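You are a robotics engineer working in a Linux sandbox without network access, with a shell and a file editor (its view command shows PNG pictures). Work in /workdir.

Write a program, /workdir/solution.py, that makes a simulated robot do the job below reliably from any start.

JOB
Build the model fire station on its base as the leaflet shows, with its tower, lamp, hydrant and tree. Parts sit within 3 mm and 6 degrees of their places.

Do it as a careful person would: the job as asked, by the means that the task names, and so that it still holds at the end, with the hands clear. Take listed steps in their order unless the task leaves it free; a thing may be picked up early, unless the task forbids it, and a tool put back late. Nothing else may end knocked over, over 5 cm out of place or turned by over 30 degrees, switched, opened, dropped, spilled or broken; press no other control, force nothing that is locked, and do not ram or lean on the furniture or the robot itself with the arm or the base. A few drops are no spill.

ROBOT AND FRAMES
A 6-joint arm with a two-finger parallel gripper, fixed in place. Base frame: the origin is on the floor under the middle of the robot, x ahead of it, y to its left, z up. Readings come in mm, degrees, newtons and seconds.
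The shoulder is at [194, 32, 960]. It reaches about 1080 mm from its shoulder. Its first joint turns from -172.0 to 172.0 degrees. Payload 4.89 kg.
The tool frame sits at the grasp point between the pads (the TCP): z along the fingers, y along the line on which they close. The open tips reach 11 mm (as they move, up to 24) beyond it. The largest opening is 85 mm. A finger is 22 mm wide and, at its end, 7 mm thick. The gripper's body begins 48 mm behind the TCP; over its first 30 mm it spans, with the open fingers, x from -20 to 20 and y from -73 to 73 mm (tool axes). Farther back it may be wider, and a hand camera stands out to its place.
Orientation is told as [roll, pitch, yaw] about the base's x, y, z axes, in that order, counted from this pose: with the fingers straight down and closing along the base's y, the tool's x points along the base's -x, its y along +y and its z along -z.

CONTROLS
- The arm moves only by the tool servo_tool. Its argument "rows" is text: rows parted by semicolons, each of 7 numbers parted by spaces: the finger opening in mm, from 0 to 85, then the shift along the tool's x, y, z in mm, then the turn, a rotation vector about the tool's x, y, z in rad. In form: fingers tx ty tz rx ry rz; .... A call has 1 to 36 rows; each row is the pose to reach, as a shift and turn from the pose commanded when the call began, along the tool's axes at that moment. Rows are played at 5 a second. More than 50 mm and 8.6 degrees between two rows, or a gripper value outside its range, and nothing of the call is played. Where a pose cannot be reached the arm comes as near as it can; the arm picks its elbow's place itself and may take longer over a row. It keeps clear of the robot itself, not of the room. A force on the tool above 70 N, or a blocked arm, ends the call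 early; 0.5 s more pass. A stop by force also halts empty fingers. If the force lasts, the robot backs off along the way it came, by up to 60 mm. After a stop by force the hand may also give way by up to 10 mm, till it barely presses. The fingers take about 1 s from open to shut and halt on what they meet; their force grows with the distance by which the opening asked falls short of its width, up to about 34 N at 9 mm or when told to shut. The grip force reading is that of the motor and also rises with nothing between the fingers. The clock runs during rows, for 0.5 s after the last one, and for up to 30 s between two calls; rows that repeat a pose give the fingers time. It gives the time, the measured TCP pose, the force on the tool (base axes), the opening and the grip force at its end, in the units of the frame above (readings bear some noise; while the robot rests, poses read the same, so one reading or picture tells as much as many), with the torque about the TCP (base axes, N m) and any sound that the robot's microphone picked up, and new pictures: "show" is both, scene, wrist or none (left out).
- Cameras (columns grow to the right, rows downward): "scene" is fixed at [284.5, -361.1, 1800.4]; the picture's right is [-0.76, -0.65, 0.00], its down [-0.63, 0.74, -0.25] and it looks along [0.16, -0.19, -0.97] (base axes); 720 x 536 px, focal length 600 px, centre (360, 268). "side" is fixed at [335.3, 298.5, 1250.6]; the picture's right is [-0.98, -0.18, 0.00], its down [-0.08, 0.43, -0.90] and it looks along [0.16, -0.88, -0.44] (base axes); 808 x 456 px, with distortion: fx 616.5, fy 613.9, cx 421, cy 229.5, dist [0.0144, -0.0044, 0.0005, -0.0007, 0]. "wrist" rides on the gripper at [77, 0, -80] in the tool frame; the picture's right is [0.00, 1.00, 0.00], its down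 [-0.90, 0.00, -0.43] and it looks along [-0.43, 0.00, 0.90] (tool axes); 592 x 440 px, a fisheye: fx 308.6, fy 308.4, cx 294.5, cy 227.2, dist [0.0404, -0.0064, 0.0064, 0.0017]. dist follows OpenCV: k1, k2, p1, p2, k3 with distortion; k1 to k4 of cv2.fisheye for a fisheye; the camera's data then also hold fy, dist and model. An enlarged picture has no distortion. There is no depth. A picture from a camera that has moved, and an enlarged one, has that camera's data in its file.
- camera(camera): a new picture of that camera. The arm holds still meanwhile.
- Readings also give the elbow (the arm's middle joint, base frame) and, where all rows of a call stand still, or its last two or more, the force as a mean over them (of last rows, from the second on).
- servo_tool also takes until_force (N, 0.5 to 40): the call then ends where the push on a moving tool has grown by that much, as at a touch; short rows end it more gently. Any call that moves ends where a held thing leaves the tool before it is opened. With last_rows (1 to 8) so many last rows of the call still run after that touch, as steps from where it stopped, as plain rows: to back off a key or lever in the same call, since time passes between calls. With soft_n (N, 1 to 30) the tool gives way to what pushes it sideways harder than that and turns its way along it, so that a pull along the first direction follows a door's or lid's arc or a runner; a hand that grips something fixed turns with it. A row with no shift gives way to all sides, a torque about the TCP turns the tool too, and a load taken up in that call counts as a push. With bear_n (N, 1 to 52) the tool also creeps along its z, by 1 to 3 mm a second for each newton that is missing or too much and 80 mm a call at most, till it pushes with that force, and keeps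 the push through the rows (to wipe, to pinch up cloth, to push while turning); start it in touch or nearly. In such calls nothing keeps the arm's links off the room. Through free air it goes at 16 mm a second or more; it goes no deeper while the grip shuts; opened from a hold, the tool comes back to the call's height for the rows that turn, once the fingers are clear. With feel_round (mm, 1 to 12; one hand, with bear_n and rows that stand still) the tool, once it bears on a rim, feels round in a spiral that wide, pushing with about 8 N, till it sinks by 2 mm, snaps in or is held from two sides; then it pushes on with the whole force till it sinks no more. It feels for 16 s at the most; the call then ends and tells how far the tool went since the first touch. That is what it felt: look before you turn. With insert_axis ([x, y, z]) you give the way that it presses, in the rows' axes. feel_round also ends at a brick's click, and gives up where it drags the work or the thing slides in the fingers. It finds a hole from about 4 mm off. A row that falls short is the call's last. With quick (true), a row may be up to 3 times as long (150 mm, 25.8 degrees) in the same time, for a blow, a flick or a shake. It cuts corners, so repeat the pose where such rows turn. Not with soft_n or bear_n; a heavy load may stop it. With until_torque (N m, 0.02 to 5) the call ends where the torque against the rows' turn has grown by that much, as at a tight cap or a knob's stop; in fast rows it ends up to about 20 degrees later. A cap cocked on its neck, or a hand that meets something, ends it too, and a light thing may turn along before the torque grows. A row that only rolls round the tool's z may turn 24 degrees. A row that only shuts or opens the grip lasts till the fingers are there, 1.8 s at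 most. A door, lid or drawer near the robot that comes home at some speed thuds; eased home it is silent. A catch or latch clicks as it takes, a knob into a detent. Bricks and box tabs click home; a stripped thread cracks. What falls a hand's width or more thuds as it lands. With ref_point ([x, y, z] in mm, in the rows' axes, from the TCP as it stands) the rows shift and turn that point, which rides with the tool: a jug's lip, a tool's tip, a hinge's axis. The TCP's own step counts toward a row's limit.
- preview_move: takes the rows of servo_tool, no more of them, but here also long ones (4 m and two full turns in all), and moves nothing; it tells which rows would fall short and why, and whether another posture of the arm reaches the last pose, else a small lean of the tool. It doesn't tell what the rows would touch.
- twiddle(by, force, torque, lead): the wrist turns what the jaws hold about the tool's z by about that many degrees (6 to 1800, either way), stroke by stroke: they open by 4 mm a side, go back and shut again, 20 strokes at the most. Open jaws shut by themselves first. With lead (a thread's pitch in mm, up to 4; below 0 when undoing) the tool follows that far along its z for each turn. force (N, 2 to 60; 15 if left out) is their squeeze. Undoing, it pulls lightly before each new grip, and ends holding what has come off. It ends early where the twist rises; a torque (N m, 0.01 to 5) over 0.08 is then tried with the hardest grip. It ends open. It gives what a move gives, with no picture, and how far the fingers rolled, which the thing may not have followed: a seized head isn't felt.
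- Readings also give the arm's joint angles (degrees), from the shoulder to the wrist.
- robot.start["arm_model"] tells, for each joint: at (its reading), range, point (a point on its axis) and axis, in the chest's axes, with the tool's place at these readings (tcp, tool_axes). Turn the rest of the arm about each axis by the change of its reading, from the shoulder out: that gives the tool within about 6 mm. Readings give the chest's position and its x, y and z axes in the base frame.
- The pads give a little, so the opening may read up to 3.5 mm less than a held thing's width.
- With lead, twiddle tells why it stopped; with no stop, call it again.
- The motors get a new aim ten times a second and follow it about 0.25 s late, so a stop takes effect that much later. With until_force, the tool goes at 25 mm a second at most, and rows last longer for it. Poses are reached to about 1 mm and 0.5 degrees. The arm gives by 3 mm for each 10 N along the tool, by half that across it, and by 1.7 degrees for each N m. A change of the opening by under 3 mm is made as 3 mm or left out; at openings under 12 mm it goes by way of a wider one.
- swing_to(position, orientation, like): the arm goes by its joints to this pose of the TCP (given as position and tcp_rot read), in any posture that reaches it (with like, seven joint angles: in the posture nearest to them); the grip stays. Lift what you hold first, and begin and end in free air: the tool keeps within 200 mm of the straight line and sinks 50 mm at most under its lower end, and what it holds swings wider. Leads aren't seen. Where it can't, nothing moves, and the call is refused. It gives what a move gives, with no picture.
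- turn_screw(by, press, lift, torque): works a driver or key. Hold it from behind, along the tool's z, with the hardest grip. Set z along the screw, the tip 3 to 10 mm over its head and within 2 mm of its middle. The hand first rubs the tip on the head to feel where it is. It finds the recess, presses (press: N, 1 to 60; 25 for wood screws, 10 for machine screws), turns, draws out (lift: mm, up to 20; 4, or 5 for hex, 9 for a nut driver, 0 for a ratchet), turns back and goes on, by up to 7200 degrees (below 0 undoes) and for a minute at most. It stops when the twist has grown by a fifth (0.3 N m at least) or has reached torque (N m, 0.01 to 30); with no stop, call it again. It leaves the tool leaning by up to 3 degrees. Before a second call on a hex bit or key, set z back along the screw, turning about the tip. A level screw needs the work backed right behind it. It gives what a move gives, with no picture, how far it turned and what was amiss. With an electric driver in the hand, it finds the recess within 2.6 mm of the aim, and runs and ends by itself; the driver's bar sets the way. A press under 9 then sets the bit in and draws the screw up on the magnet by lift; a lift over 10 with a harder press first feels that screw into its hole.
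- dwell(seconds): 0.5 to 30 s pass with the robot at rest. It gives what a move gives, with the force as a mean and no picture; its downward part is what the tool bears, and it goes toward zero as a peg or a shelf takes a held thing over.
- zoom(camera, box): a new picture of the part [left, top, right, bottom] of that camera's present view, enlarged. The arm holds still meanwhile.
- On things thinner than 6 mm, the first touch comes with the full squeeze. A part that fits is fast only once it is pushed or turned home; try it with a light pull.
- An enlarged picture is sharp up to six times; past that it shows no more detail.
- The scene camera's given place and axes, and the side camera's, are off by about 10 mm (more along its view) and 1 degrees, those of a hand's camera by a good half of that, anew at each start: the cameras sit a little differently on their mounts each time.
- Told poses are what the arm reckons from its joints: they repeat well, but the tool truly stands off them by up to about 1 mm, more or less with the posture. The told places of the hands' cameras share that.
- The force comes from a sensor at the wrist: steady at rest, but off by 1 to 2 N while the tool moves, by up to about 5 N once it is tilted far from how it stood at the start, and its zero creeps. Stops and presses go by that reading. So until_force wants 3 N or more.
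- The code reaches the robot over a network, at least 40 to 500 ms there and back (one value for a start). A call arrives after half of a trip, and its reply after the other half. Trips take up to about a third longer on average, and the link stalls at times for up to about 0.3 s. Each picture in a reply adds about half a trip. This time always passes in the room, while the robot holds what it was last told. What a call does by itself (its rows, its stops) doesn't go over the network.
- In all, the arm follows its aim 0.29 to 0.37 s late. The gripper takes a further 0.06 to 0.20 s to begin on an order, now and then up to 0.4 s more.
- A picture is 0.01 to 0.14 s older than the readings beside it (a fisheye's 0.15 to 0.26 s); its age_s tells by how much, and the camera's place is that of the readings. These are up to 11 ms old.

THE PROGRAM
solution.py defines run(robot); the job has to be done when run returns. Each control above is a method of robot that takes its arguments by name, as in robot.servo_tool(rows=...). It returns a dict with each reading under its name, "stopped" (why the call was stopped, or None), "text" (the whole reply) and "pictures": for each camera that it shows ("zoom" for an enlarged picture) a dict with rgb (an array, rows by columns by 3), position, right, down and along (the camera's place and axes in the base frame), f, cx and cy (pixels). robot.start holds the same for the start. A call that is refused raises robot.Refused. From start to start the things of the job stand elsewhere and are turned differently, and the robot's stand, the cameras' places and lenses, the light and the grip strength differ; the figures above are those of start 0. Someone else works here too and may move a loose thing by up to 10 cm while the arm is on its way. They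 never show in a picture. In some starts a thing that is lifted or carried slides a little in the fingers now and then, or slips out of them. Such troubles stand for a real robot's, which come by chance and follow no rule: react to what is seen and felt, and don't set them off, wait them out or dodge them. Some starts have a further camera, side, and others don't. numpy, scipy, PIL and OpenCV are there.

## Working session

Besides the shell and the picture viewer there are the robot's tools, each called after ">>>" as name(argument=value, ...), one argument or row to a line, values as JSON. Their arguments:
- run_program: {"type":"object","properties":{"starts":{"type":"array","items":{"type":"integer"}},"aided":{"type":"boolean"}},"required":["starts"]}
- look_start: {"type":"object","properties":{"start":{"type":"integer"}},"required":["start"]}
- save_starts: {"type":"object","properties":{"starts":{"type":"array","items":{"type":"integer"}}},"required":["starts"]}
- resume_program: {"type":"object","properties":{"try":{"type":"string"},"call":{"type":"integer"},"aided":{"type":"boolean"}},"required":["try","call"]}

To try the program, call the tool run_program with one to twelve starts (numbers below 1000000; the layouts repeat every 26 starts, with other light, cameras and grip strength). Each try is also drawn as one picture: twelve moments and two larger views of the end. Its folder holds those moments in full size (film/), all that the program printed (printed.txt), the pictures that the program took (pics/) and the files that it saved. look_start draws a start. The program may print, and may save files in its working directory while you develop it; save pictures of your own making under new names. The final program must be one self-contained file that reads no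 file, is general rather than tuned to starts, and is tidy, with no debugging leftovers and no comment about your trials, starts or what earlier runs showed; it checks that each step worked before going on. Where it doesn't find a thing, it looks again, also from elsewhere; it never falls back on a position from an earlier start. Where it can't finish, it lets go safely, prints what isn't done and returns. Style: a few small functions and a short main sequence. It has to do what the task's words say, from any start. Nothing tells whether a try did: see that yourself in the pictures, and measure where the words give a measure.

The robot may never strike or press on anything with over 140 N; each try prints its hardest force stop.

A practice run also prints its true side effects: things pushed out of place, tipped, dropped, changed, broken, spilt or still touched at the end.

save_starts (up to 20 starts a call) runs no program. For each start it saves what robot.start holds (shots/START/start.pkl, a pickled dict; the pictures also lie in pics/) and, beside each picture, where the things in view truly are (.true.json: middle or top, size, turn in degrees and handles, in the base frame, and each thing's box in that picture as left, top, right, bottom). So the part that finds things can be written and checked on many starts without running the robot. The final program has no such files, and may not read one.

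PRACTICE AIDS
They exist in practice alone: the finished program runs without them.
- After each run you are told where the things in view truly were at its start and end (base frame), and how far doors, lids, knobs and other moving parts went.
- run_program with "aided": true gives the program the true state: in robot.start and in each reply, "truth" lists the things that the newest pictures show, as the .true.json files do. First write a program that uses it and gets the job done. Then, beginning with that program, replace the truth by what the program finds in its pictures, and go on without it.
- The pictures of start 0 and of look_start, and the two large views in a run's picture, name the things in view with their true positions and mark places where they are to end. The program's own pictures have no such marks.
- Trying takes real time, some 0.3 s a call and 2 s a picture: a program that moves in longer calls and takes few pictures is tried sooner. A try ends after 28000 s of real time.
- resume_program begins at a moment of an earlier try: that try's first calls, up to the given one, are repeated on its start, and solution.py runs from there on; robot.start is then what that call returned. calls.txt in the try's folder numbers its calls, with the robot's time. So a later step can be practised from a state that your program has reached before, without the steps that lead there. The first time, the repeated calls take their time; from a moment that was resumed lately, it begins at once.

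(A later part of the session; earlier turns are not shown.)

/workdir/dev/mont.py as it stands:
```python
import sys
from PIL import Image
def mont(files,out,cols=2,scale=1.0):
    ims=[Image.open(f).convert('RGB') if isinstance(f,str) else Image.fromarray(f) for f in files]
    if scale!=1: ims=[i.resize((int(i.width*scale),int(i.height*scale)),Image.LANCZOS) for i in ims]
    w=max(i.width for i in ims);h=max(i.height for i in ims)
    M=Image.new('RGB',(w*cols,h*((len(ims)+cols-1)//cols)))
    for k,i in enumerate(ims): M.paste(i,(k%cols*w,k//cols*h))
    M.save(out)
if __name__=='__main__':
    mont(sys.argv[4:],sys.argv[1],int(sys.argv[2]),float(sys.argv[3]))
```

>>> run_program(
  starts=[0,16,17,21,20,22,29,57,92,123],
  aided=true,
)

```text
start 0: the program ran to its end; ended at 164 s after 66 calls; force stops 0; side effects: none; picture: runs/015_start0/film.png
truly, at the start (base frame, mm): diorama base middle [594.0, -489.0, 803.0], turned -89.0 degrees; long brick wall middle [662.0, -243.0, 790.0], turned -89.0 degrees; short brick wall middle [588.0, -289.0, 790.0], turned -89.0 degrees; short brick wall middle [586.0, -189.0, 790.0], turned -89.0 degrees; red bay door middle [511.0, -290.0, 774.0], turned -89.0 degrees; red bay door middle [509.0, -190.0, 774.0], turned -89.0 degrees; name wall middle [440.0, -426.0, 764.0], turned -89.0 degrees; station roof middle [636.0, -822.0, 761.0], turned 70.0 degrees; hose tower middle [403.0, -732.0, 803.0], turned -106.0 degrees; belfry middle [444.0, -856.0, 767.0], turned -34.0 degrees; green spire middle [355.0, -599.0, 763.0], turned -113.0 degrees; street lamp middle [367.0, -315.0, 782.0], turned 110.0 degrees; hydrant middle [370.0, -513.0, 757.0], turned -37.0 degrees; model tree middle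 [528.0, -830.0, 783.0], turned -94.0 degrees; black work board middle [536.0, -490.0, 749.0], turned -89.0 degrees
truly, at the end (base frame, mm): diorama base middle [594.0, -489.0, 803.0], turned -89.0 degrees; long brick wall middle [662.0, -243.0, 790.0], turned -89.0 degrees; short brick wall middle [588.0, -289.0, 790.0], turned -89.0 degrees; short brick wall middle [586.0, -189.0, 790.0], turned -89.0 degrees; red bay door middle [511.0, -290.0, 774.0], turned -89.0 degrees; red bay door middle [509.0, -190.0, 774.0], turned -89.0 degrees; name wall middle [440.0, -426.0, 764.0], turned -89.0 degrees; station roof middle [636.0, -822.0, 761.0], turned 70.0 degrees; hose tower middle [403.0, -732.0, 803.0], turned -106.0 degrees; belfry middle [444.0, -856.0, 767.0], turned -34.0 degrees; green spire middle [355.0, -599.0, 763.0], turned -113.0 degrees; street lamp middle [367.0, -315.0, 782.0], turned 110.0 degrees; hydrant middle [370.0, -513.0, 757.0], turned -37.0 degrees; model tree middle [528.0, -830.0, 783.0], turned -94.0 degrees; black work board middle [536.0, -490.0, 749.0], turned -89.0 degrees
[22 49] calibrated (-4.77 2.30 -6.46 | 0.18 0.15 0.49) base (594.33 -488.88 748.22 | 0.02 0.05 -89.03) 0.82
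[26 63] located long wall (662.78 -242.83 747.15 | 0.06 0.13 -89.12) 0.98 TRUE-est [-0.7 -0.1  0.9] tilt 0
[30 72] located left wall (588.25 -288.59 747.53 | -0.13 0.29 -88.90) 1.00 TRUE-est [-0.3 -0.2  0.6] tilt 0
[34 82] located left door (511.22 -290.01 747.75 | -0.06 -0.04 -88.94) 1.00 TRUE-est [-0.3 -0.   0.3] tilt 0
[38 91] located name wall (440.23 -426.62 747.74 | -0.16 0.91 -89.06) 0.95 TRUE-est [-0.3  0.9  0.4] tilt 0
[42 103] located roof (636.49 -822.32 748.32 | 0.10 -0.12 69.67) 0.76 TRUE-est [-0.5  0.3  0.3] tilt 0
[46 114] located tower (403.45 -731.68 748.00 | 0.08 -0.06 -106.38) 0.81 TRUE-est [-0.4 -0.4 -0.4] tilt 0
[50 124] located belfry (444.40 -855.70 747.95 | 0.29 -0.32 -33.50) 0.97 TRUE-est [-0.3 -0.3  0.5] tilt 0
[54 134] located spire (358.20 -599.30 745.95 | 9.43 2.37 -112.03) 0.61 TRUE-est [ 0.1 -0.2 -2.7] tilt 13
[58 143] located tree (528.86 -830.24 749.16 | 0.00 -0.23 -94.00) 0.72 TRUE-est [-0.9  0.1 -0.9] tilt 0
[62 153] located hydrant (371.12 -513.34 748.23 | 0.10 -0.37 -37.00) 0.96 TRUE-est [-1.1  0.3  0.2] tilt 0
[66 162] located lamp (367.97 -315.06 746.85 | 0.15 -0.10 110.00) 0.87 TRUE-est [-1.1  0.1  0.8] tilt 0

start 16: the program ran to its end; ended at 122 s after 66 calls; force stops 0; side effects: none; picture: runs/015_start16/film.png
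truly, at the start (base frame, mm): diorama base middle [656.0, -356.0, 803.0], turned 77.0 degrees; long brick wall middle [719.0, -102.0, 790.0], turned -90.0 degrees; short brick wall middle [644.0, -147.0, 790.0], turned -90.0 degrees; short brick wall middle [644.0, -47.0, 790.0], turned -90.0 degrees; red bay door middle [567.0, -147.0, 774.0], turned -90.0 degrees; red bay door middle [567.0, -47.0, 774.0], turned -90.0 degrees; name wall middle [494.0, -282.0, 764.0], turned -90.0 degrees; station roof middle [734.0, -675.0, 761.0], turned 5.0 degrees; hose tower middle [498.0, -712.0, 803.0], turned 111.0 degrees; belfry middle [561.0, -597.0, 767.0], turned -179.0 degrees; green spire middle [409.0, -490.0, 763.0], turned 33.0 degrees; street lamp middle [470.0, -186.0, 782.0], turned 125.0 degrees; hydrant middle [409.0, -293.0, 746.0], turned 90.0 degrees; model tree middle [402.0, -610.0, 775.0], turned -98.0 degrees; black work board middle [589.0, -347.0, 749.0], turned -90.0 degrees
truly, at the end (base frame, mm): diorama base middle [656.0, -356.0, 803.0], turned 77.0 degrees; long brick wall middle [719.0, -102.0, 790.0], turned -90.0 degrees; short brick wall middle [644.0, -147.0, 790.0], turned -90.0 degrees; short brick wall middle [644.0, -47.0, 790.0], turned -90.0 degrees; red bay door middle [567.0, -147.0, 774.0], turned -90.0 degrees; red bay door middle [567.0, -47.0, 774.0], turned -90.0 degrees; name wall middle [494.0, -282.0, 764.0], turned -90.0 degrees; station roof middle [734.0, -675.0, 761.0], turned 5.0 degrees; hose tower middle [498.0, -712.0, 803.0], turned 111.0 degrees; belfry middle [561.0, -597.0, 767.0], turned -179.0 degrees; green spire middle [409.0, -490.0, 763.0], turned 33.0 degrees; street lamp middle [470.0, -186.0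, 782.0], turned 125.0 degrees; hydrant middle [409.0, -293.0, 746.0], turned 90.0 degrees; model tree middle [402.0, -610.0, 775.0], turned -98.0 degrees; black work board middle [589.0, -347.0, 749.0], turned -90.0 degrees; leaflet middle [895.0, -373.0, 873.0], turned -87.0 degrees
[22 38] calibrated (-4.01 4.53 -10.53 | -0.82 0.53 0.30) base (655.57 -355.64 748.27 | 0.05 0.02 76.76) 0.81
[26 49] located long wall (718.48 -101.51 747.94 | 0.02 -0.08 -90.03) 0.97 TRUE-est [ 0.5 -0.6  0.2] tilt 0
[30 56] located left wall (643.73 -146.39 747.16 | 0.25 0.02 -89.97) 1.00 TRUE-est [ 0.5 -0.6  0.9] tilt 0
[34 63] located left door (566.70 -146.08 748.68 | 0.31 0.31 -89.93) 0.97 TRUE-est [ 0.4 -0.8 -0.6] tilt 0
[38 70] located name wall (493.70 -281.28 748.57 | -0.07 1.44 -89.98) 0.95 TRUE-est [ 0.3 -0.3 -0.5] tilt 0
[42 77] located roof (733.09 -674.46 748.43 | 0.06 0.12 5.13) 0.90 TRUE-est [ 0.9 -0.5  0.2] tilt 0
[46 84] located tower (497.73 -711.31 747.61 | 0.00 -0.05 110.55) 0.94 TRUE-est [ 0.3 -0.6 -0. ] tilt 0
[50 92] located belfry (560.44 -596.37 748.09 | 0.03 -0.04 -179.12) 0.95 TRUE-est [ 0.5 -0.6  0.3] tilt 0
[54 100] located spire (412.15 -489.60 746.97 | -7.38 -11.40 32.85) 0.90 TRUE-est [ 1.5 -0.4 -3.4] tilt 14
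[58 106] located tree (401.86 -609.71 739.73 | -0.05 0.06 -98.00) 0.72 TRUE-est [ 0.1 -0.3  0.6] tilt 0
[62 115] located hydrant (409.64 -293.55 740.67 | 9.83 6.51 90.44) 0.63 TRUE-est [-2.1 -0.4 -3.1] tilt 89
[66 122] located lamp (469.33 -185.59 747.28 | 0.04 -0.02 125.00) 0.96 TRUE-est [ 0.6 -0.4  0.3] tilt 0

start 17: the program ran to its end; ended at 123 s after 66 calls; force stops 0; side effects: none; picture: runs/015_start17/film.png
truly, at the start (base frame, mm): diorama base middle [597.0, -397.0, 803.0], turned -90.0 degrees; long brick wall middle [669.0, -152.0, 790.0], turned -90.0 degrees; short brick wall middle [594.0, -197.0, 790.0], turned -90.0 degrees; short brick wall middle [594.0, -97.0, 790.0], turned -90.0 degrees; red bay door middle [517.0, -197.0, 774.0], turned -90.0 degrees; red bay door middle [517.0, -97.0, 774.0], turned -90.0 degrees; name wall middle [444.0, -332.0, 764.0], turned -90.0 degrees; station roof middle [622.0, -696.0, 761.0], turned 105.0 degrees; hose tower middle [480.0, -649.0, 803.0], turned -140.0 degrees; belfry middle [385.0, -585.0, 767.0], turned 162.0 degrees; green spire middle [355.0, -696.0, 763.0], turned 157.0 degrees; street lamp middle [375.0, -531.0, 782.0], turned -168.0 degrees; hydrant middle [362.0, -497.0, 749.0], turned 96.0 degrees; model tree middle [391.0, -381.0, 783.0], turned -68.0 degrees; black work board middle [539.0, -397.0, 749.0], turned -90.0 degrees; leaflet middle [857.0, -486.0, 873.0], turned -95.0 degrees
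truly, at the end (base frame, mm): diorama base middle [597.0, -397.0, 803.0], turned -90.0 degrees; long brick wall middle [669.0, -152.0, 790.0], turned -90.0 degrees; short brick wall middle [594.0, -197.0, 790.0], turned -90.0 degrees; short brick wall middle [594.0, -97.0, 790.0], turned -90.0 degrees; red bay door middle [517.0, -197.0, 774.0], turned -90.0 degrees; red bay door middle [517.0, -97.0, 774.0], turned -90.0 degrees; name wall middle [444.0, -332.0, 764.0], turned -90.0 degrees; station roof middle [622.0, -696.0, 761.0], turned 105.0 degrees; hose tower middle [480.0, -649.0, 803.0], turned -140.0 degrees; belfry middle [385.0, -585.0, 767.0], turned 162.0 degrees; green spire middle [355.0, -696.0, 763.0], turned 157.0 degrees; street lamp middle [375.0, -531.0, 782.0], turned -168.0 degrees; hydrant middle [362.0, -497.0, 749.0], turned 96.0 degrees; model tree middle [391.0, -381.0, 783.0], turned -68.0 degrees; black work board middle [539.0, -397.0, 749.0], turned -90.0 degrees; leaflet middle [857.0, -486.0, 873.0], turned -95.0 degrees
[22 36] calibrated (6.14 1.84 -11.58 | 0.06 0.17 0.01) base (596.91 -396.85 748.27 | 0.05 0.00 -89.98) 0.82
[26 48] located long wall (669.27 -152.04 747.23 | 0.06 0.01 -90.06) 0.96 TRUE-est [-0.2  0.   0.9] tilt 0
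[30 55] located left wall (594.25 -197.20 748.43 | 0.06 -0.55 -90.13) 0.95 TRUE-est [-0.2 -0.2 -0.3] tilt 0
[34 62] located left door (517.16 -196.97 747.64 | 0.05 -0.12 -90.05) 1.00 TRUE-est [-0.1 -0.1  0.5] tilt 0
[38 69] located name wall (444.36 -332.33 746.94 | 0.30 0.18 -90.00) 0.97 TRUE-est [-0.3  0.4  1.2] tilt 0
[42 78] located roof (621.99 -696.01 748.57 | -0.18 0.09 104.88) 0.97 TRUE-est [ 0.1 -0.   0.1] tilt 0
[46 86] located tower (479.68 -648.60 747.82 | -0.05 0.02 -139.55) 0.98 TRUE-est [ 0.3 -0.4 -0.2] tilt 0
[50 93] located belfry (384.84 -584.62 747.71 | 0.01 -0.12 161.86) 0.97 TRUE-est [ 0.1 -0.4  0.7] tilt 0
[54 100] located spire (358.63 -695.61 746.72 | -5.36 11.31 156.55) 0.85 TRUE-est [ 0.7 -0.2 -3.2] tilt 13
[58 108] located tree (390.47 -380.92 748.58 | -0.06 -0.14 -68.00) 0.81 TRUE-est [ 0.5 -0.2 -0.3] tilt 0
[62 117] located hydrant (362.03 -497.05 739.87 | 0.26 0.54 96.00) 0.96 TRUE-est [-0.1 -0.   0.5] tilt 0
[66 123] located lamp (375.07 -530.95 746.91 | -0.03 -0.00 -168.00) 0.93 TRUE-est [-0.1 -0.   0.7] tilt 0

start 21: the program ran to its end; ended at 126 s after 66 calls; force stops 0; side effects: none; picture: runs/015_start21/film.png
truly, at the start (base frame, mm): diorama base middle [483.0, -430.0, 803.0], turned -89.0 degrees; long brick wall middle [552.0, -184.0, 790.0], turned -89.0 degrees; short brick wall middle [478.0, -230.0, 790.0], turned -89.0 degrees; short brick wall middle [476.0, -130.0, 790.0], turned -89.0 degrees; red bay door middle [401.0, -230.0, 774.0], turned -89.0 degrees; red bay door middle [399.0, -130.0, 774.0], turned -89.0 degrees; name wall middle [329.0, -366.0, 764.0], turned -89.0 degrees; station roof middle [527.0, -679.0, 761.0], turned -86.0 degrees; hose tower middle [310.0, -568.0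, 803.0], turned -57.0 degrees; belfry middle [318.0, -486.0, 767.0], turned -78.0 degrees; green spire middle [415.0, -754.0, 765.0], turned -73.0 degrees; street lamp middle [446.0, -240.0, 782.0], turned 150.0 degrees; hydrant middle [420.0, -585.0, 757.0], turned -91.0 degrees; model tree middle [301.0, -634.0, 783.0], turned 13.0 degrees; black work board middle [425.0, -430.0, 749.0], turned -89.0 degrees
truly, at the end (base frame, mm): diorama base middle [483.0, -430.0, 803.0], turned -89.0 degrees; long brick wall middle [552.0, -184.0, 790.0], turned -89.0 degrees; short brick wall middle [478.0, -230.0, 790.0], turned -89.0 degrees; short brick wall middle [476.0, -130.0, 790.0], turned -89.0 degrees; red bay door middle [401.0, -230.0, 774.0], turned -89.0 degrees; red bay door middle [399.0, -130.0, 774.0], turned -89.0 degrees; name wall middle [329.0, -366.0, 764.0], turned -89.0 degrees; station roof middle [527.0, -679.0, 761.0], turned -86.0 degrees; hose tower middle [310.0, -568.0, 803.0], turned -57.0 degrees; belfry middle [318.0, -486.0, 767.0], turned -78.0 degrees; green spire middle [415.0, -754.0, 765.0], turned -73.0 degrees; street lamp middle [446.0, -240.0, 782.0], turned 150.0 degrees; hydrant middle [420.0, -585.0, 757.0], turned -91.0 degrees; model tree middle [301.0, -634.0, 783.0], turned 13.0 degrees; black work board middle [425.0, -430.0, 749.0], turned -89.0 degrees
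[22 38] calibrated (4.84 -5.01 -10.04 | 0.05 -0.28 0.11) base (482.67 -429.43 748.06 | -0.05 0.05 -89.38) 0.85
[26 50] located long wall (551.92 -183.53 746.70 | -0.14 -0.05 -89.37) 0.97 TRUE-est [-0.  -0.5  1.4] tilt 0
[30 57] located left wall (477.39 -229.67 747.41 | -0.12 -0.42 -89.43) 0.99 TRUE-est [ 0.5 -0.6  0.7] tilt 0
[34 63] located left door (400.51 -230.19 747.54 | -0.11 -0.10 -89.44) 0.99 TRUE-est [0.4 0.1 0.6] tilt 0
[38 71] located name wall (329.12 -366.21 746.56 | 0.15 0.07 -89.41) 0.96 TRUE-est [-0.1  0.2  1.5] tilt 0
[42 80] located roof (527.05 -678.86 748.52 | -0.09 0.06 -86.48) 0.98 TRUE-est [-0.1 -0.1  0.1] tilt 0
[46 87] located tower (310.19 -568.44 746.86 | 0.10 0.12 -57.28) 0.97 TRUE-est [-0.2  0.6  0.7] tilt 0
[50 95] located belfry (317.94 -486.32 747.25 | -0.16 0.08 -78.01) 0.98 TRUE-est [0.  0.3 1.1] tilt 0
[54 103] located spire (414.63 -754.44 748.46 | -0.32 -0.23 -73.10) 0.91 TRUE-est [ 0.3  0.3 -3.5] tilt 0
[58 110] located tree (300.87 -634.18 748.15 | 0.12 0.02 13.00) 0.73 TRUE-est [0.1 0.2 0.1] tilt 0
[62 118] located hydrant (420.44 -585.25 747.83 | 0.13 -0.25 -91.00) 0.96 TRUE-est [-0.4  0.2  0.6] tilt 0
[66 126] located lamp (445.56 -239.61 746.95 | 0.02 -0.06 150.00) 0.96 TRUE-est [ 0.4 -0.4  0.6] tilt 0

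start 20: the program ran to its end; ended at 118 s after 66 calls; force stops 0; side effects: none; picture: runs/015_start20/film.png
truly, at the start (base frame, mm): diorama base middle [598.0, -445.0, 803.0], turned -91.0 degrees; long brick wall middle [672.0, -201.0, 790.0], turned -91.0 degrees; short brick wall middle [597.0, -245.0, 790.0], turned -91.0 degrees; short brick wall middle [598.0, -145.0, 790.0], turned -91.0 degrees; red bay door middle [520.0, -244.0, 774.0], turned -91.0 degrees; red bay door middle [521.0, -144.0, 774.0], turned -91.0 degrees; name wall middle [446.0, -379.0, 764.0], turned -91.0 degrees; station roof middle [611.0, -758.0, 761.0], turned -78.0 degrees; hose tower middle [502.0, -819.0, 803.0], turned 101.0 degrees; belfry middle [356.0, -754.0, 765.0], turned 66.0 degrees; green spire middle [392.0, -573.0, 765.0], turned 179.0 degrees; street lamp middle [466.0, -757.0, 782.0], turned 90.0 degrees; hydrant middle [492.0, -320.0, 757.0], turned 49.0 degrees; model tree middle [377.0, -637.0, 783.0], turned 105.0 degrees; black work board middle [540.0, -444.0, 749.0], turned -91.0 degrees
truly, at the end (base frame, mm): diorama base middle [598.0, -445.0, 803.0], turned -91.0 degrees; long brick wall middle [672.0, -201.0, 790.0], turned -91.0 degrees; short brick wall middle [597.0, -245.0, 790.0], turned -91.0 degrees; short brick wall middle [598.0, -145.0, 790.0], turned -91.0 degrees; red bay door middle [520.0, -244.0, 774.0], turned -91.0 degrees; red bay door middle [521.0, -144.0, 774.0], turned -91.0 degrees; name wall middle [446.0, -379.0, 764.0], turned -91.0 degrees; station roof middle [611.0, -758.0, 761.0], turned -78.0 degrees; hose tower middle [502.0, -819.0, 803.0], turned 101.0 degrees; belfry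 middle [356.0, -754.0, 765.0], turned 66.0 degrees; green spire middle [392.0, -573.0, 765.0], turned 179.0 degrees; street lamp middle [466.0, -757.0, 782.0], turned 90.0 degrees; hydrant middle [492.0, -320.0, 757.0], turned 49.0 degrees; model tree middle [377.0, -637.0, 783.0], turned 105.0 degrees; black work board middle [540.0, -444.0, 749.0], turned -91.0 degrees
[22 35] calibrated (4.66 3.06 -1.87 | 0.35 -0.30 0.44) base (597.96 -447.95 746.00 | -0.01 -0.03 -90.66) 0.67
[26 46] located long wall (672.84 -197.57 746.95 | 0.48 0.11 -90.63) 0.82 TRUE-est [-0.5 -3.4  1.2] tilt 0
[30 53] located left wall (598.01 -242.90 751.14 | 0.60 0.39 -90.91) 0.77 TRUE-est [-0.6 -1.8 -3. ] tilt 0
[34 61] located left door (517.55 -242.88 749.04 | -0.01 -2.46 -90.69) 0.61 TRUE-est [ 2.4 -2.2 -0.9] tilt 0
[38 68] located name wall (443.69 -378.26 748.19 | -0.21 -0.61 -90.66) 0.95 TRUE-est [ 2.3 -0.9 -0.1] tilt 0
[42 75] located roof (609.50 -757.91 746.68 | -0.74 0.17 -78.65) 0.61 TRUE-est [ 1.3 -0.1  2. ] tilt 0
[46 82] located tower (502.11 -817.65 744.25 | -0.18 -0.15 100.59) 0.94 TRUE-est [ 0.  -1.2  3.4] tilt 0
[50 89] located belfry (359.44 -750.95 744.12 | -4.25 -5.99 65.08) 0.67 TRUE-est [-1.4 -1.9  2.4] tilt 16
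[54 95] located spire (393.63 -570.75 749.32 | 0.18 -1.32 178.91) 0.65 TRUE-est [-2.1 -2.3 -4.3] tilt 0
[58 102] located tree (379.04 -634.40 749.39 | -0.20 0.18 104.99) 0.66 TRUE-est [-1.9 -2.7 -1.1] tilt 0
[62 111] located hydrant (491.28 -317.69 747.59 | 0.13 -0.23 49.02) 0.70 TRUE-est [ 0.7 -2.3  0.8] tilt 0
[66 118] located lamp (468.78 -755.32 747.11 | -0.22 -0.11 90.00) 0.93 TRUE-est [-2.6 -1.6  0.5] tilt 0

start 22: the program ran to its end; ended at 152 s after 66 calls; force stops 0; side effects: none; picture: runs/015_start22/film.png
truly, at the start (base frame, mm): diorama base middle [558.0, -526.0, 803.0], turned -84.0 degrees; long brick wall middle [619.0, -302.0, 790.0], turned -90.0 degrees; short brick wall middle [544.0, -347.0, 790.0], turned -90.0 degrees; short brick wall middle [544.0, -247.0, 790.0], turned -90.0 degrees; red bay door middle [467.0, -347.0, 774.0], turned -90.0 degrees; red bay door middle [467.0, -247.0, 774.0], turned -90.0 degrees; name wall middle [394.0, -482.0, 764.0], turned -90.0 degrees; station roof middle [584.0, -870.0, 761.0], turned 78.0 degrees; hose tower middle [386.0, -786.0, 803.0], turned -24.0 degrees; belfry middle [474.0, -745.0, 767.0], turned 141.0 degrees; green spire middle [417.0, -899.0, 765.0], turned -174.0 degrees; street lamp middle [387.0, -385.0, 782.0], turned -29.0 degrees; hydrant middle [429.0, -554.0, 757.0], turned 23.0 degrees; model tree middle [429.0, -680.0, 783.0], turned 175.0 degrees; black work board middle [489.0, -547.0, 749.0], turned -90.0 degrees
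truly, at the end (base frame, mm): diorama base middle [558.0, -526.0, 803.0], turned -84.0 degrees; long brick wall middle [619.0, -302.0, 790.0], turned -90.0 degrees; short brick wall middle [544.0, -347.0, 790.0], turned -90.0 degrees; short brick wall middle [544.0, -247.0, 790.0], turned -90.0 degrees; red bay door middle [467.0, -347.0, 774.0], turned -90.0 degrees; red bay door middle [467.0, -247.0, 774.0], turned -90.0 degrees; name wall middle [394.0, -482.0, 764.0], turned -90.0 degrees; station roof middle [584.0, -870.0, 761.0], turned 78.0 degrees; hose tower middle [386.0, -786.0, 803.0], turned -24.0 degrees; belfry middle [474.0, -745.0, 767.0], turned 141.0 degrees; green spire middle [417.0, -899.0, 765.0], turned -174.0 degrees; street lamp middle [387.0, -385.0, 782.0], turned -29.0 degrees; hydrant middle [429.0, -554.0, 757.0], turned 23.0 degrees; model tree middle [429.0, -680.0, 783.0], turned 175.0 degrees; black work board middle [489.0, -547.0, 749.0], turned -90.0 degrees
[22 47] calibrated (5.63 8.77 -11.03 | 0.65 0.56 -0.40) base (557.35 -525.57 748.38 | -0.13 0.04 -84.17) 0.86
[26 60] located long wall (618.63 -301.98 746.99 | 0.12 -0.02 -89.97) 0.97 TRUE-est [ 0.5 -0.   1.1] tilt 0
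[30 69] located left wall (543.21 -346.65 747.94 | -0.24 -0.21 -89.78) 0.98 TRUE-est [ 0.6 -0.5  0.2] tilt 0
[34 78] located left door (466.63 -346.64 748.10 | 0.15 -0.03 -89.86) 0.99 TRUE-est [ 0.4 -0.4  0. ] tilt 0
[38 87] located name wall (393.41 -481.86 746.43 | -0.34 -0.63 -90.02) 0.91 TRUE-est [ 0.5 -0.3  1.7] tilt 0
[42 98] located roof (583.08 -869.47 748.62 | 0.51 -0.04 78.44) 0.93 TRUE-est [ 0.8 -0.5  0. ] tilt 0
[46 108] located tower (384.95 -785.18 747.93 | -0.06 0.51 -23.72) 0.97 TRUE-est [ 0.6 -0.7 -0.3] tilt 0
[50 116] located belfry (473.62 -744.48 748.54 | 0.13 -0.41 141.46) 0.97 TRUE-est [ 0.2 -0.5 -0.1] tilt 0
[54 125] located spire (416.45 -898.79 748.68 | 0.59 -0.58 -173.71) 0.90 TRUE-est [ 0.4 -0.4 -3.7] tilt 0
[58 134] located tree (428.50 -679.53 748.63 | 0.21 -0.26 175.00) 0.72 TRUE-est [ 0.3 -0.6 -0.3] tilt 0
[62 142] located hydrant (428.84 -553.40 748.94 | -0.27 -0.25 23.00) 0.98 TRUE-est [ 0.2 -0.6 -0.5] tilt 0
[66 151] located lamp (386.53 -384.56 747.73 | -0.14 0.13 -29.00) 0.96 TRUE-est [ 0.4 -0.5 -0.1] tilt 0

start 29: the program crashed; ended at 0 s after 0 calls; force stops 0; side effects: none; picture: runs/015_start29/film.png
truly, at the start (base frame, mm): diorama base middle [547.0, -547.0, 803.0], turned -90.0 degrees; long brick wall middle [619.0, -302.0, 790.0], turned -90.0 degrees; short brick wall middle [544.0, -347.0, 790.0], turned -90.0 degrees; short brick wall middle [544.0, -247.0, 790.0], turned -90.0 degrees; red bay door middle [467.0, -347.0, 774.0], turned -90.0 degrees; red bay door middle [467.0, -247.0, 774.0], turned -90.0 degrees; name wall middle [394.0, -482.0, 764.0], turned -90.0 degrees; station roof middle [593.0, -865.0, 761.0], turned 107.0 degrees; hose tower middle [431.0, -920.0, 803.0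], turned -9.0 degrees; belfry middle [327.0, -758.0, 767.0], turned -94.0 degrees; green spire middle [408.0, -656.0, 765.0], turned -32.0 degrees; street lamp middle [400.0, -357.0, 782.0], turned 17.0 degrees; hydrant middle [308.0, -612.0, 749.0], turned -153.0 degrees; model tree middle [354.0, -404.0, 783.0], turned -8.0 degrees
truly, at the end (base frame, mm): diorama base middle [547.0, -547.0, 803.0], turned -90.0 degrees; long brick wall middle [619.0, -302.0, 790.0], turned -90.0 degrees; short brick wall middle [544.0, -347.0, 790.0], turned -90.0 degrees; short brick wall middle [544.0, -247.0, 790.0], turned -90.0 degrees; red bay door middle [467.0, -347.0, 774.0], turned -90.0 degrees; red bay door middle [467.0, -247.0, 774.0], turned -90.0 degrees; name wall middle [394.0, -482.0, 764.0], turned -90.0 degrees; station roof middle [593.0, -865.0, 761.0], turned 107.0 degrees; hose tower middle [431.0, -920.0, 803.0], turned -9.0 degrees; belfry middle [327.0, -758.0, 767.0], turned -94.0 degrees; green spire middle [408.0, -656.0, 765.0], turned -32.0 degrees; street lamp middle [400.0, -357.0, 782.0], turned 17.0 degrees; hydrant middle [308.0, -612.0, 749.0], turned -153.0 degrees; model tree middle [354.0, -404.0, 783.0], turned -8.0 degrees
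Traceback (most recent call last):
  File "solution.py", line 751, in run
    seed([bench.board, bench.base])
    ~~~~^^^^^^^^^^^^^^^^^^^^^^^^^^^
  File "solution.py", line 809, in seed
    t = [t for t in pool if t["name"] == NAMES[p.name]][0]; pool.remove(t)
        ~~~~~~~~~~~~~~~~~~~~~~~~~~~~~~~~~~~~~~~~~~~~~~~^^^
IndexError: list index out of range

start 57: the program crashed; ended at 0 s after 0 calls; force stops 0; side effects: none; picture: runs/015_start57/film.png
truly, at the start (base frame, mm): diorama base middle [647.0, -497.0, 803.0], turned -90.0 degrees; long brick wall middle [719.0, -252.0, 790.0], turned -90.0 degrees; short brick wall middle [644.0, -297.0, 790.0], turned -90.0 degrees; short brick wall middle [644.0, -197.0, 790.0], turned -90.0 degrees; red bay door middle [567.0, -297.0, 774.0], turned -90.0 degrees; red bay door middle [567.0, -197.0, 774.0], turned -90.0 degrees; name wall middle [494.0, -432.0, 764.0], turned -90.0 degrees; station roof middle [676.0, -829.0, 761.0], turned -112.0 degrees; hose tower middle [421.0, -425.0, 803.0], turned -6.0 degrees; belfry middle [438.0, -514.0, 767.0], turned -138.0 degrees; green spire middle [474.0, -645.0, 765.0], turned -157.0 degrees; street lamp middle [579.0, -701.0, 782.0], turned -60.0 degrees; hydrant middle [569.0, -345.0, 757.0], turned 7.0 degrees; model tree middle [433.0, -788.0, 783.0], turned 178.0 degrees
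truly, at the end (base frame, mm): diorama base middle [647.0, -497.0, 803.0], turned -90.0 degrees; long brick wall middle [719.0, -252.0, 790.0], turned -90.0 degrees; short brick wall middle [644.0, -297.0, 790.0], turned -90.0 degrees; short brick wall middle [644.0, -197.0, 790.0], turned -90.0 degrees; red bay door middle [567.0, -297.0, 774.0], turned -90.0 degrees; red bay door middle [567.0, -197.0, 774.0], turned -90.0 degrees; name wall middle [494.0, -432.0, 764.0], turned -90.0 degrees; station roof middle [676.0, -829.0, 761.0], turned -112.0 degrees; hose tower middle [421.0, -425.0, 803.0], turned -6.0 degrees; belfry middle [438.0, -514.0, 767.0], turned -138.0 degrees; green spire middle [474.0, -645.0, 765.0], turned -157.0 degrees; street lamp middle [579.0, -701.0, 782.0], turned -60.0 degrees; hydrant middle [569.0, -345.0, 757.0], turned 7.0 degrees; model tree middle [433.0, -788.0, 783.0], turned 178.0 degrees
Traceback (most recent call last):
  File "solution.py", line 751, in run
    seed([bench.board, bench.base])
    ~~~~^^^^^^^^^^^^^^^^^^^^^^^^^^^
  File "solution.py", line 809, in seed
    t = [t for t in pool if t["name"] == NAMES[p.name]][0]; pool.remove(t)
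        ~~~~~~~~~~~~~~~~~~~~~~~~~~~~~~~~~~~~~~~~~~~~~~~^^^
IndexError: list index out of range

start 92: the program ran to its end; ended at 120 s after 66 calls; force stops 0; side effects: none; picture: runs/015_start92/film.png
truly, at the start (base frame, mm): diorama base middle [597.0, -347.0, 803.0], turned -90.0 degrees; long brick wall middle [669.0, -102.0, 790.0], turned -90.0 degrees; short brick wall middle [594.0, -147.0, 790.0], turned -90.0 degrees; short brick wall middle [594.0, -47.0, 790.0], turned -90.0 degrees; red bay door middle [517.0, -147.0, 774.0], turned -90.0 degrees; red bay door middle [517.0, -47.0, 774.0], turned -90.0 degrees; name wall middle [444.0, -282.0, 764.0], turned -90.0 degrees; station roof middle [704.0, -644.0, 761.0], turned -14.0 degrees; hose tower middle [556.0, -533.0, 803.0], turned 32.0 degrees; belfry middle [480.0, -383.0, 767.0], turned 67.0 degrees; green spire middle [454.0, -457.0, 765.0], turned 77.0 degrees; street lamp middle [360.0, -527.0, 774.0], turned -64.0 degrees; hydrant middle [408.0, -285.0, 757.0], turned 159.0 degrees; model tree middle [423.0, -649.0, 783.0], turned 112.0 degrees; leaflet middle [853.0, -254.0, 873.0], turned -93.0 degrees; black work board middle [539.0, -347.0, 749.0], turned -90.0 degrees
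truly, at the end (base frame, mm): diorama base middle [597.0, -347.0, 803.0], turned -90.0 degrees; long brick wall middle [669.0, -102.0, 790.0], turned -90.0 degrees; short brick wall middle [594.0, -147.0, 790.0], turned -90.0 degrees; short brick wall middle [594.0, -47.0, 790.0], turned -90.0 degrees; red bay door middle [517.0, -147.0, 774.0], turned -90.0 degrees; red bay door middle [517.0, -47.0, 774.0], turned -90.0 degrees; name wall middle [444.0, -282.0, 764.0], turned -90.0 degrees; station roof middle [704.0, -644.0, 761.0], turned -14.0 degrees; hose tower middle [556.0, -533.0, 803.0], turned 32.0 degrees; belfry middle [480.0, -383.0, 767.0], turned 67.0 degrees; green spire middle [454.0, -457.0, 765.0], turned 77.0 degrees; street lamp middle [360.0, -527.0, 774.0], turned -64.0 degrees; hydrant middle [408.0, -285.0, 757.0], turned 159.0 degrees; model tree middle [423.0, -649.0, 783.0], turned 112.0 degrees; black work board middle [539.0, -347.0, 749.0], turned -90.0 degrees
[22 36] calibrated (4.00 -5.49 -6.01 | 0.38 -0.50 0.11) base (597.28 -347.62 747.90 | 0.02 -0.14 -90.02) 0.76
[26 47] located long wall (669.55 -102.35 747.05 | 0.09 -0.17 -90.01) 0.91 TRUE-est [-0.5  0.2  1. ] tilt 0
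[30 54] located left wall (594.43 -147.02 747.44 | 0.06 -0.00 -89.96) 0.95 TRUE-est [-0.4  0.   0.7] tilt 0
[34 61] located left door (517.43 -147.21 747.53 | 0.06 0.02 -89.99) 0.99 TRUE-est [-0.4  0.2  0.6] tilt 0
[38 67] located name wall (443.85 -282.25 747.28 | -0.77 0.59 -90.01) 0.87 TRUE-est [-0.1  0.4  0.8] tilt 0
[42 76] located roof (704.30 -644.15 748.14 | -0.12 -0.01 -13.92) 0.73 TRUE-est [-0.3  0.1  0.5] tilt 0
[46 83] located tower (556.62 -533.19 747.32 | -0.18 -0.01 31.52) 0.97 TRUE-est [-0.5  0.1  0.3] tilt 0
[50 90] located belfry (480.36 -383.46 747.11 | -0.07 0.49 66.31) 0.93 TRUE-est [-0.4  0.3  1.3] tilt 0
[54 98] located spire (454.18 -457.40 748.43 | 0.30 0.21 77.20) 0.89 TRUE-est [-0.3  0.4 -3.4] tilt 0
[58 104] located tree (423.61 -649.49 748.01 | -0.08 0.19 112.00) 0.71 TRUE-est [-0.5  0.4  0.3] tilt 0
[62 113] located hydrant (408.47 -285.00 747.75 | -0.12 0.45 159.00) 0.95 TRUE-est [-0.4 -0.   0.7] tilt 0
[66 120] located lamp (360.61 -527.19 738.63 | 0.16 -0.14 -64.00) 0.91 TRUE-est [-0.5  0.2  1. ] tilt 0

start 123: the program ran to its end; ended at 137 s after 66 calls; force stops 0; side effects: none; picture: runs/015_start123/film.png
truly, at the start (base frame, mm): diorama base middle [491.0, -577.0, 803.0], turned -90.0 degrees; long brick wall middle [563.0, -332.0, 790.0], turned -90.0 degrees; short brick wall middle [488.0, -377.0, 790.0], turned -90.0 degrees; short brick wall middle [488.0, -277.0, 790.0], turned -90.0 degrees; red bay door middle [411.0, -377.0, 774.0], turned -90.0 degrees; red bay door middle [411.0, -277.0, 774.0], turned -90.0 degrees; name wall middle [338.0, -513.0, 764.0], turned -90.0 degrees; station roof middle [505.0, -926.0, 761.0], turned 85.0 degrees; hose tower middle [376.0, -917.0,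 803.0], turned 14.0 degrees; belfry middle [394.0, -795.0, 767.0], turned 126.0 degrees; green spire middle [257.0, -770.0, 764.0], turned 133.0 degrees; street lamp middle [312.0, -294.0, 782.0], turned -10.0 degrees; hydrant middle [384.0, -543.0, 757.0], turned -33.0 degrees; model tree middle [459.0, -768.0, 783.0], turned -3.0 degrees; black work board middle [433.0, -577.0, 749.0], turned -90.0 degrees
truly, at the end (base frame, mm): diorama base middle [491.0, -577.0, 803.0], turned -90.0 degrees; long brick wall middle [563.0, -332.0, 790.0], turned -90.0 degrees; short brick wall middle [488.0, -377.0, 790.0], turned -90.0 degrees; short brick wall middle [488.0, -277.0, 790.0], turned -90.0 degrees; red bay door middle [411.0, -377.0, 774.0], turned -90.0 degrees; red bay door middle [411.0, -277.0, 774.0], turned -90.0 degrees; name wall middle [338.0, -513.0, 764.0], turned -90.0 degrees; station roof middle [505.0, -926.0, 761.0], turned 85.0 degrees; hose tower middle [376.0, -917.0, 803.0], turned 14.0 degrees; belfry middle [394.0, -795.0, 767.0], turned 126.0 degrees; green spire middle [257.0, -770.0, 764.0], turned 133.0 degrees; street lamp middle [312.0, -294.0, 782.0], turned -10.0 degrees; hydrant middle [384.0, -543.0, 757.0], turned -33.0 degrees; model tree middle [459.0, -768.0, 783.0], turned -3.0 degrees; black work board middle [433.0, -577.0, 749.0], turned -90.0 degrees
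[22 39] calibrated (-0.02 4.89 -10.36 | -0.04 -0.45 -0.26) base (491.35 -577.87 748.82 | 0.09 -0.14 -89.90) 0.83
[26 50] located long wall (563.34 -333.23 747.58 | 0.17 -0.09 -89.95) 0.96 TRUE-est [-0.2  1.2  0.5] tilt 0
[30 58] located left wall (487.76 -378.23 748.71 | -0.04 0.03 -89.88) 0.97 TRUE-est [ 0.2  1.3 -0.6] tilt 0
[34 65] located left door (410.86 -378.02 748.18 | 0.07 -0.16 -89.98) 0.98 TRUE-est [ 0.2  0.9 -0.1] tilt 0
[38 72] located name wall (338.18 -513.26 748.27 | 0.15 0.30 -89.86) 0.93 TRUE-est [-0.1  0.3 -0.2] tilt 0
[42 84] located roof (505.09 -927.14 749.26 | -0.15 0.15 85.18) 0.87 TRUE-est [-0.1  1.1 -0.6] tilt 0
[46 92] located tower (376.14 -918.15 748.12 | -0.09 -0.05 14.36) 0.96 TRUE-est [-0.1  1.1 -0.5] tilt 0
[50 100] located belfry (394.07 -796.61 748.13 | -0.08 0.45 125.63) 0.96 TRUE-est [0.  1.5 0.3] tilt 0
[54 109] located spire (261.17 -769.87 748.60 | -10.96 7.90 133.06) 0.68 TRUE-est [ 0.5  0.5 -4.1] tilt 15
[58 118] located tree (460.12 -768.81 749.05 | -0.06 -0.30 -3.00) 0.70 TRUE-est [-0.9  0.8 -0.7] tilt 0
[62 127] located hydrant (384.59 -544.27 748.32 | 0.43 -0.22 -33.00) 0.98 TRUE-est [-0.5  1.3  0.1] tilt 0
[66 136] located lamp (312.37 -294.34 747.19 | -0.06 -0.14 -10.00) 0.95 TRUE-est [-0.3  0.3  0.4] tilt 0
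```

```bash
cd /workdir; python3 dev/mont.py dev/v.png 4 0.62 $(for s in 0 21 20 92; do ls runs/015_start$s/pics/*zoom.png | head -4; done)
```

```text
(no output)
```

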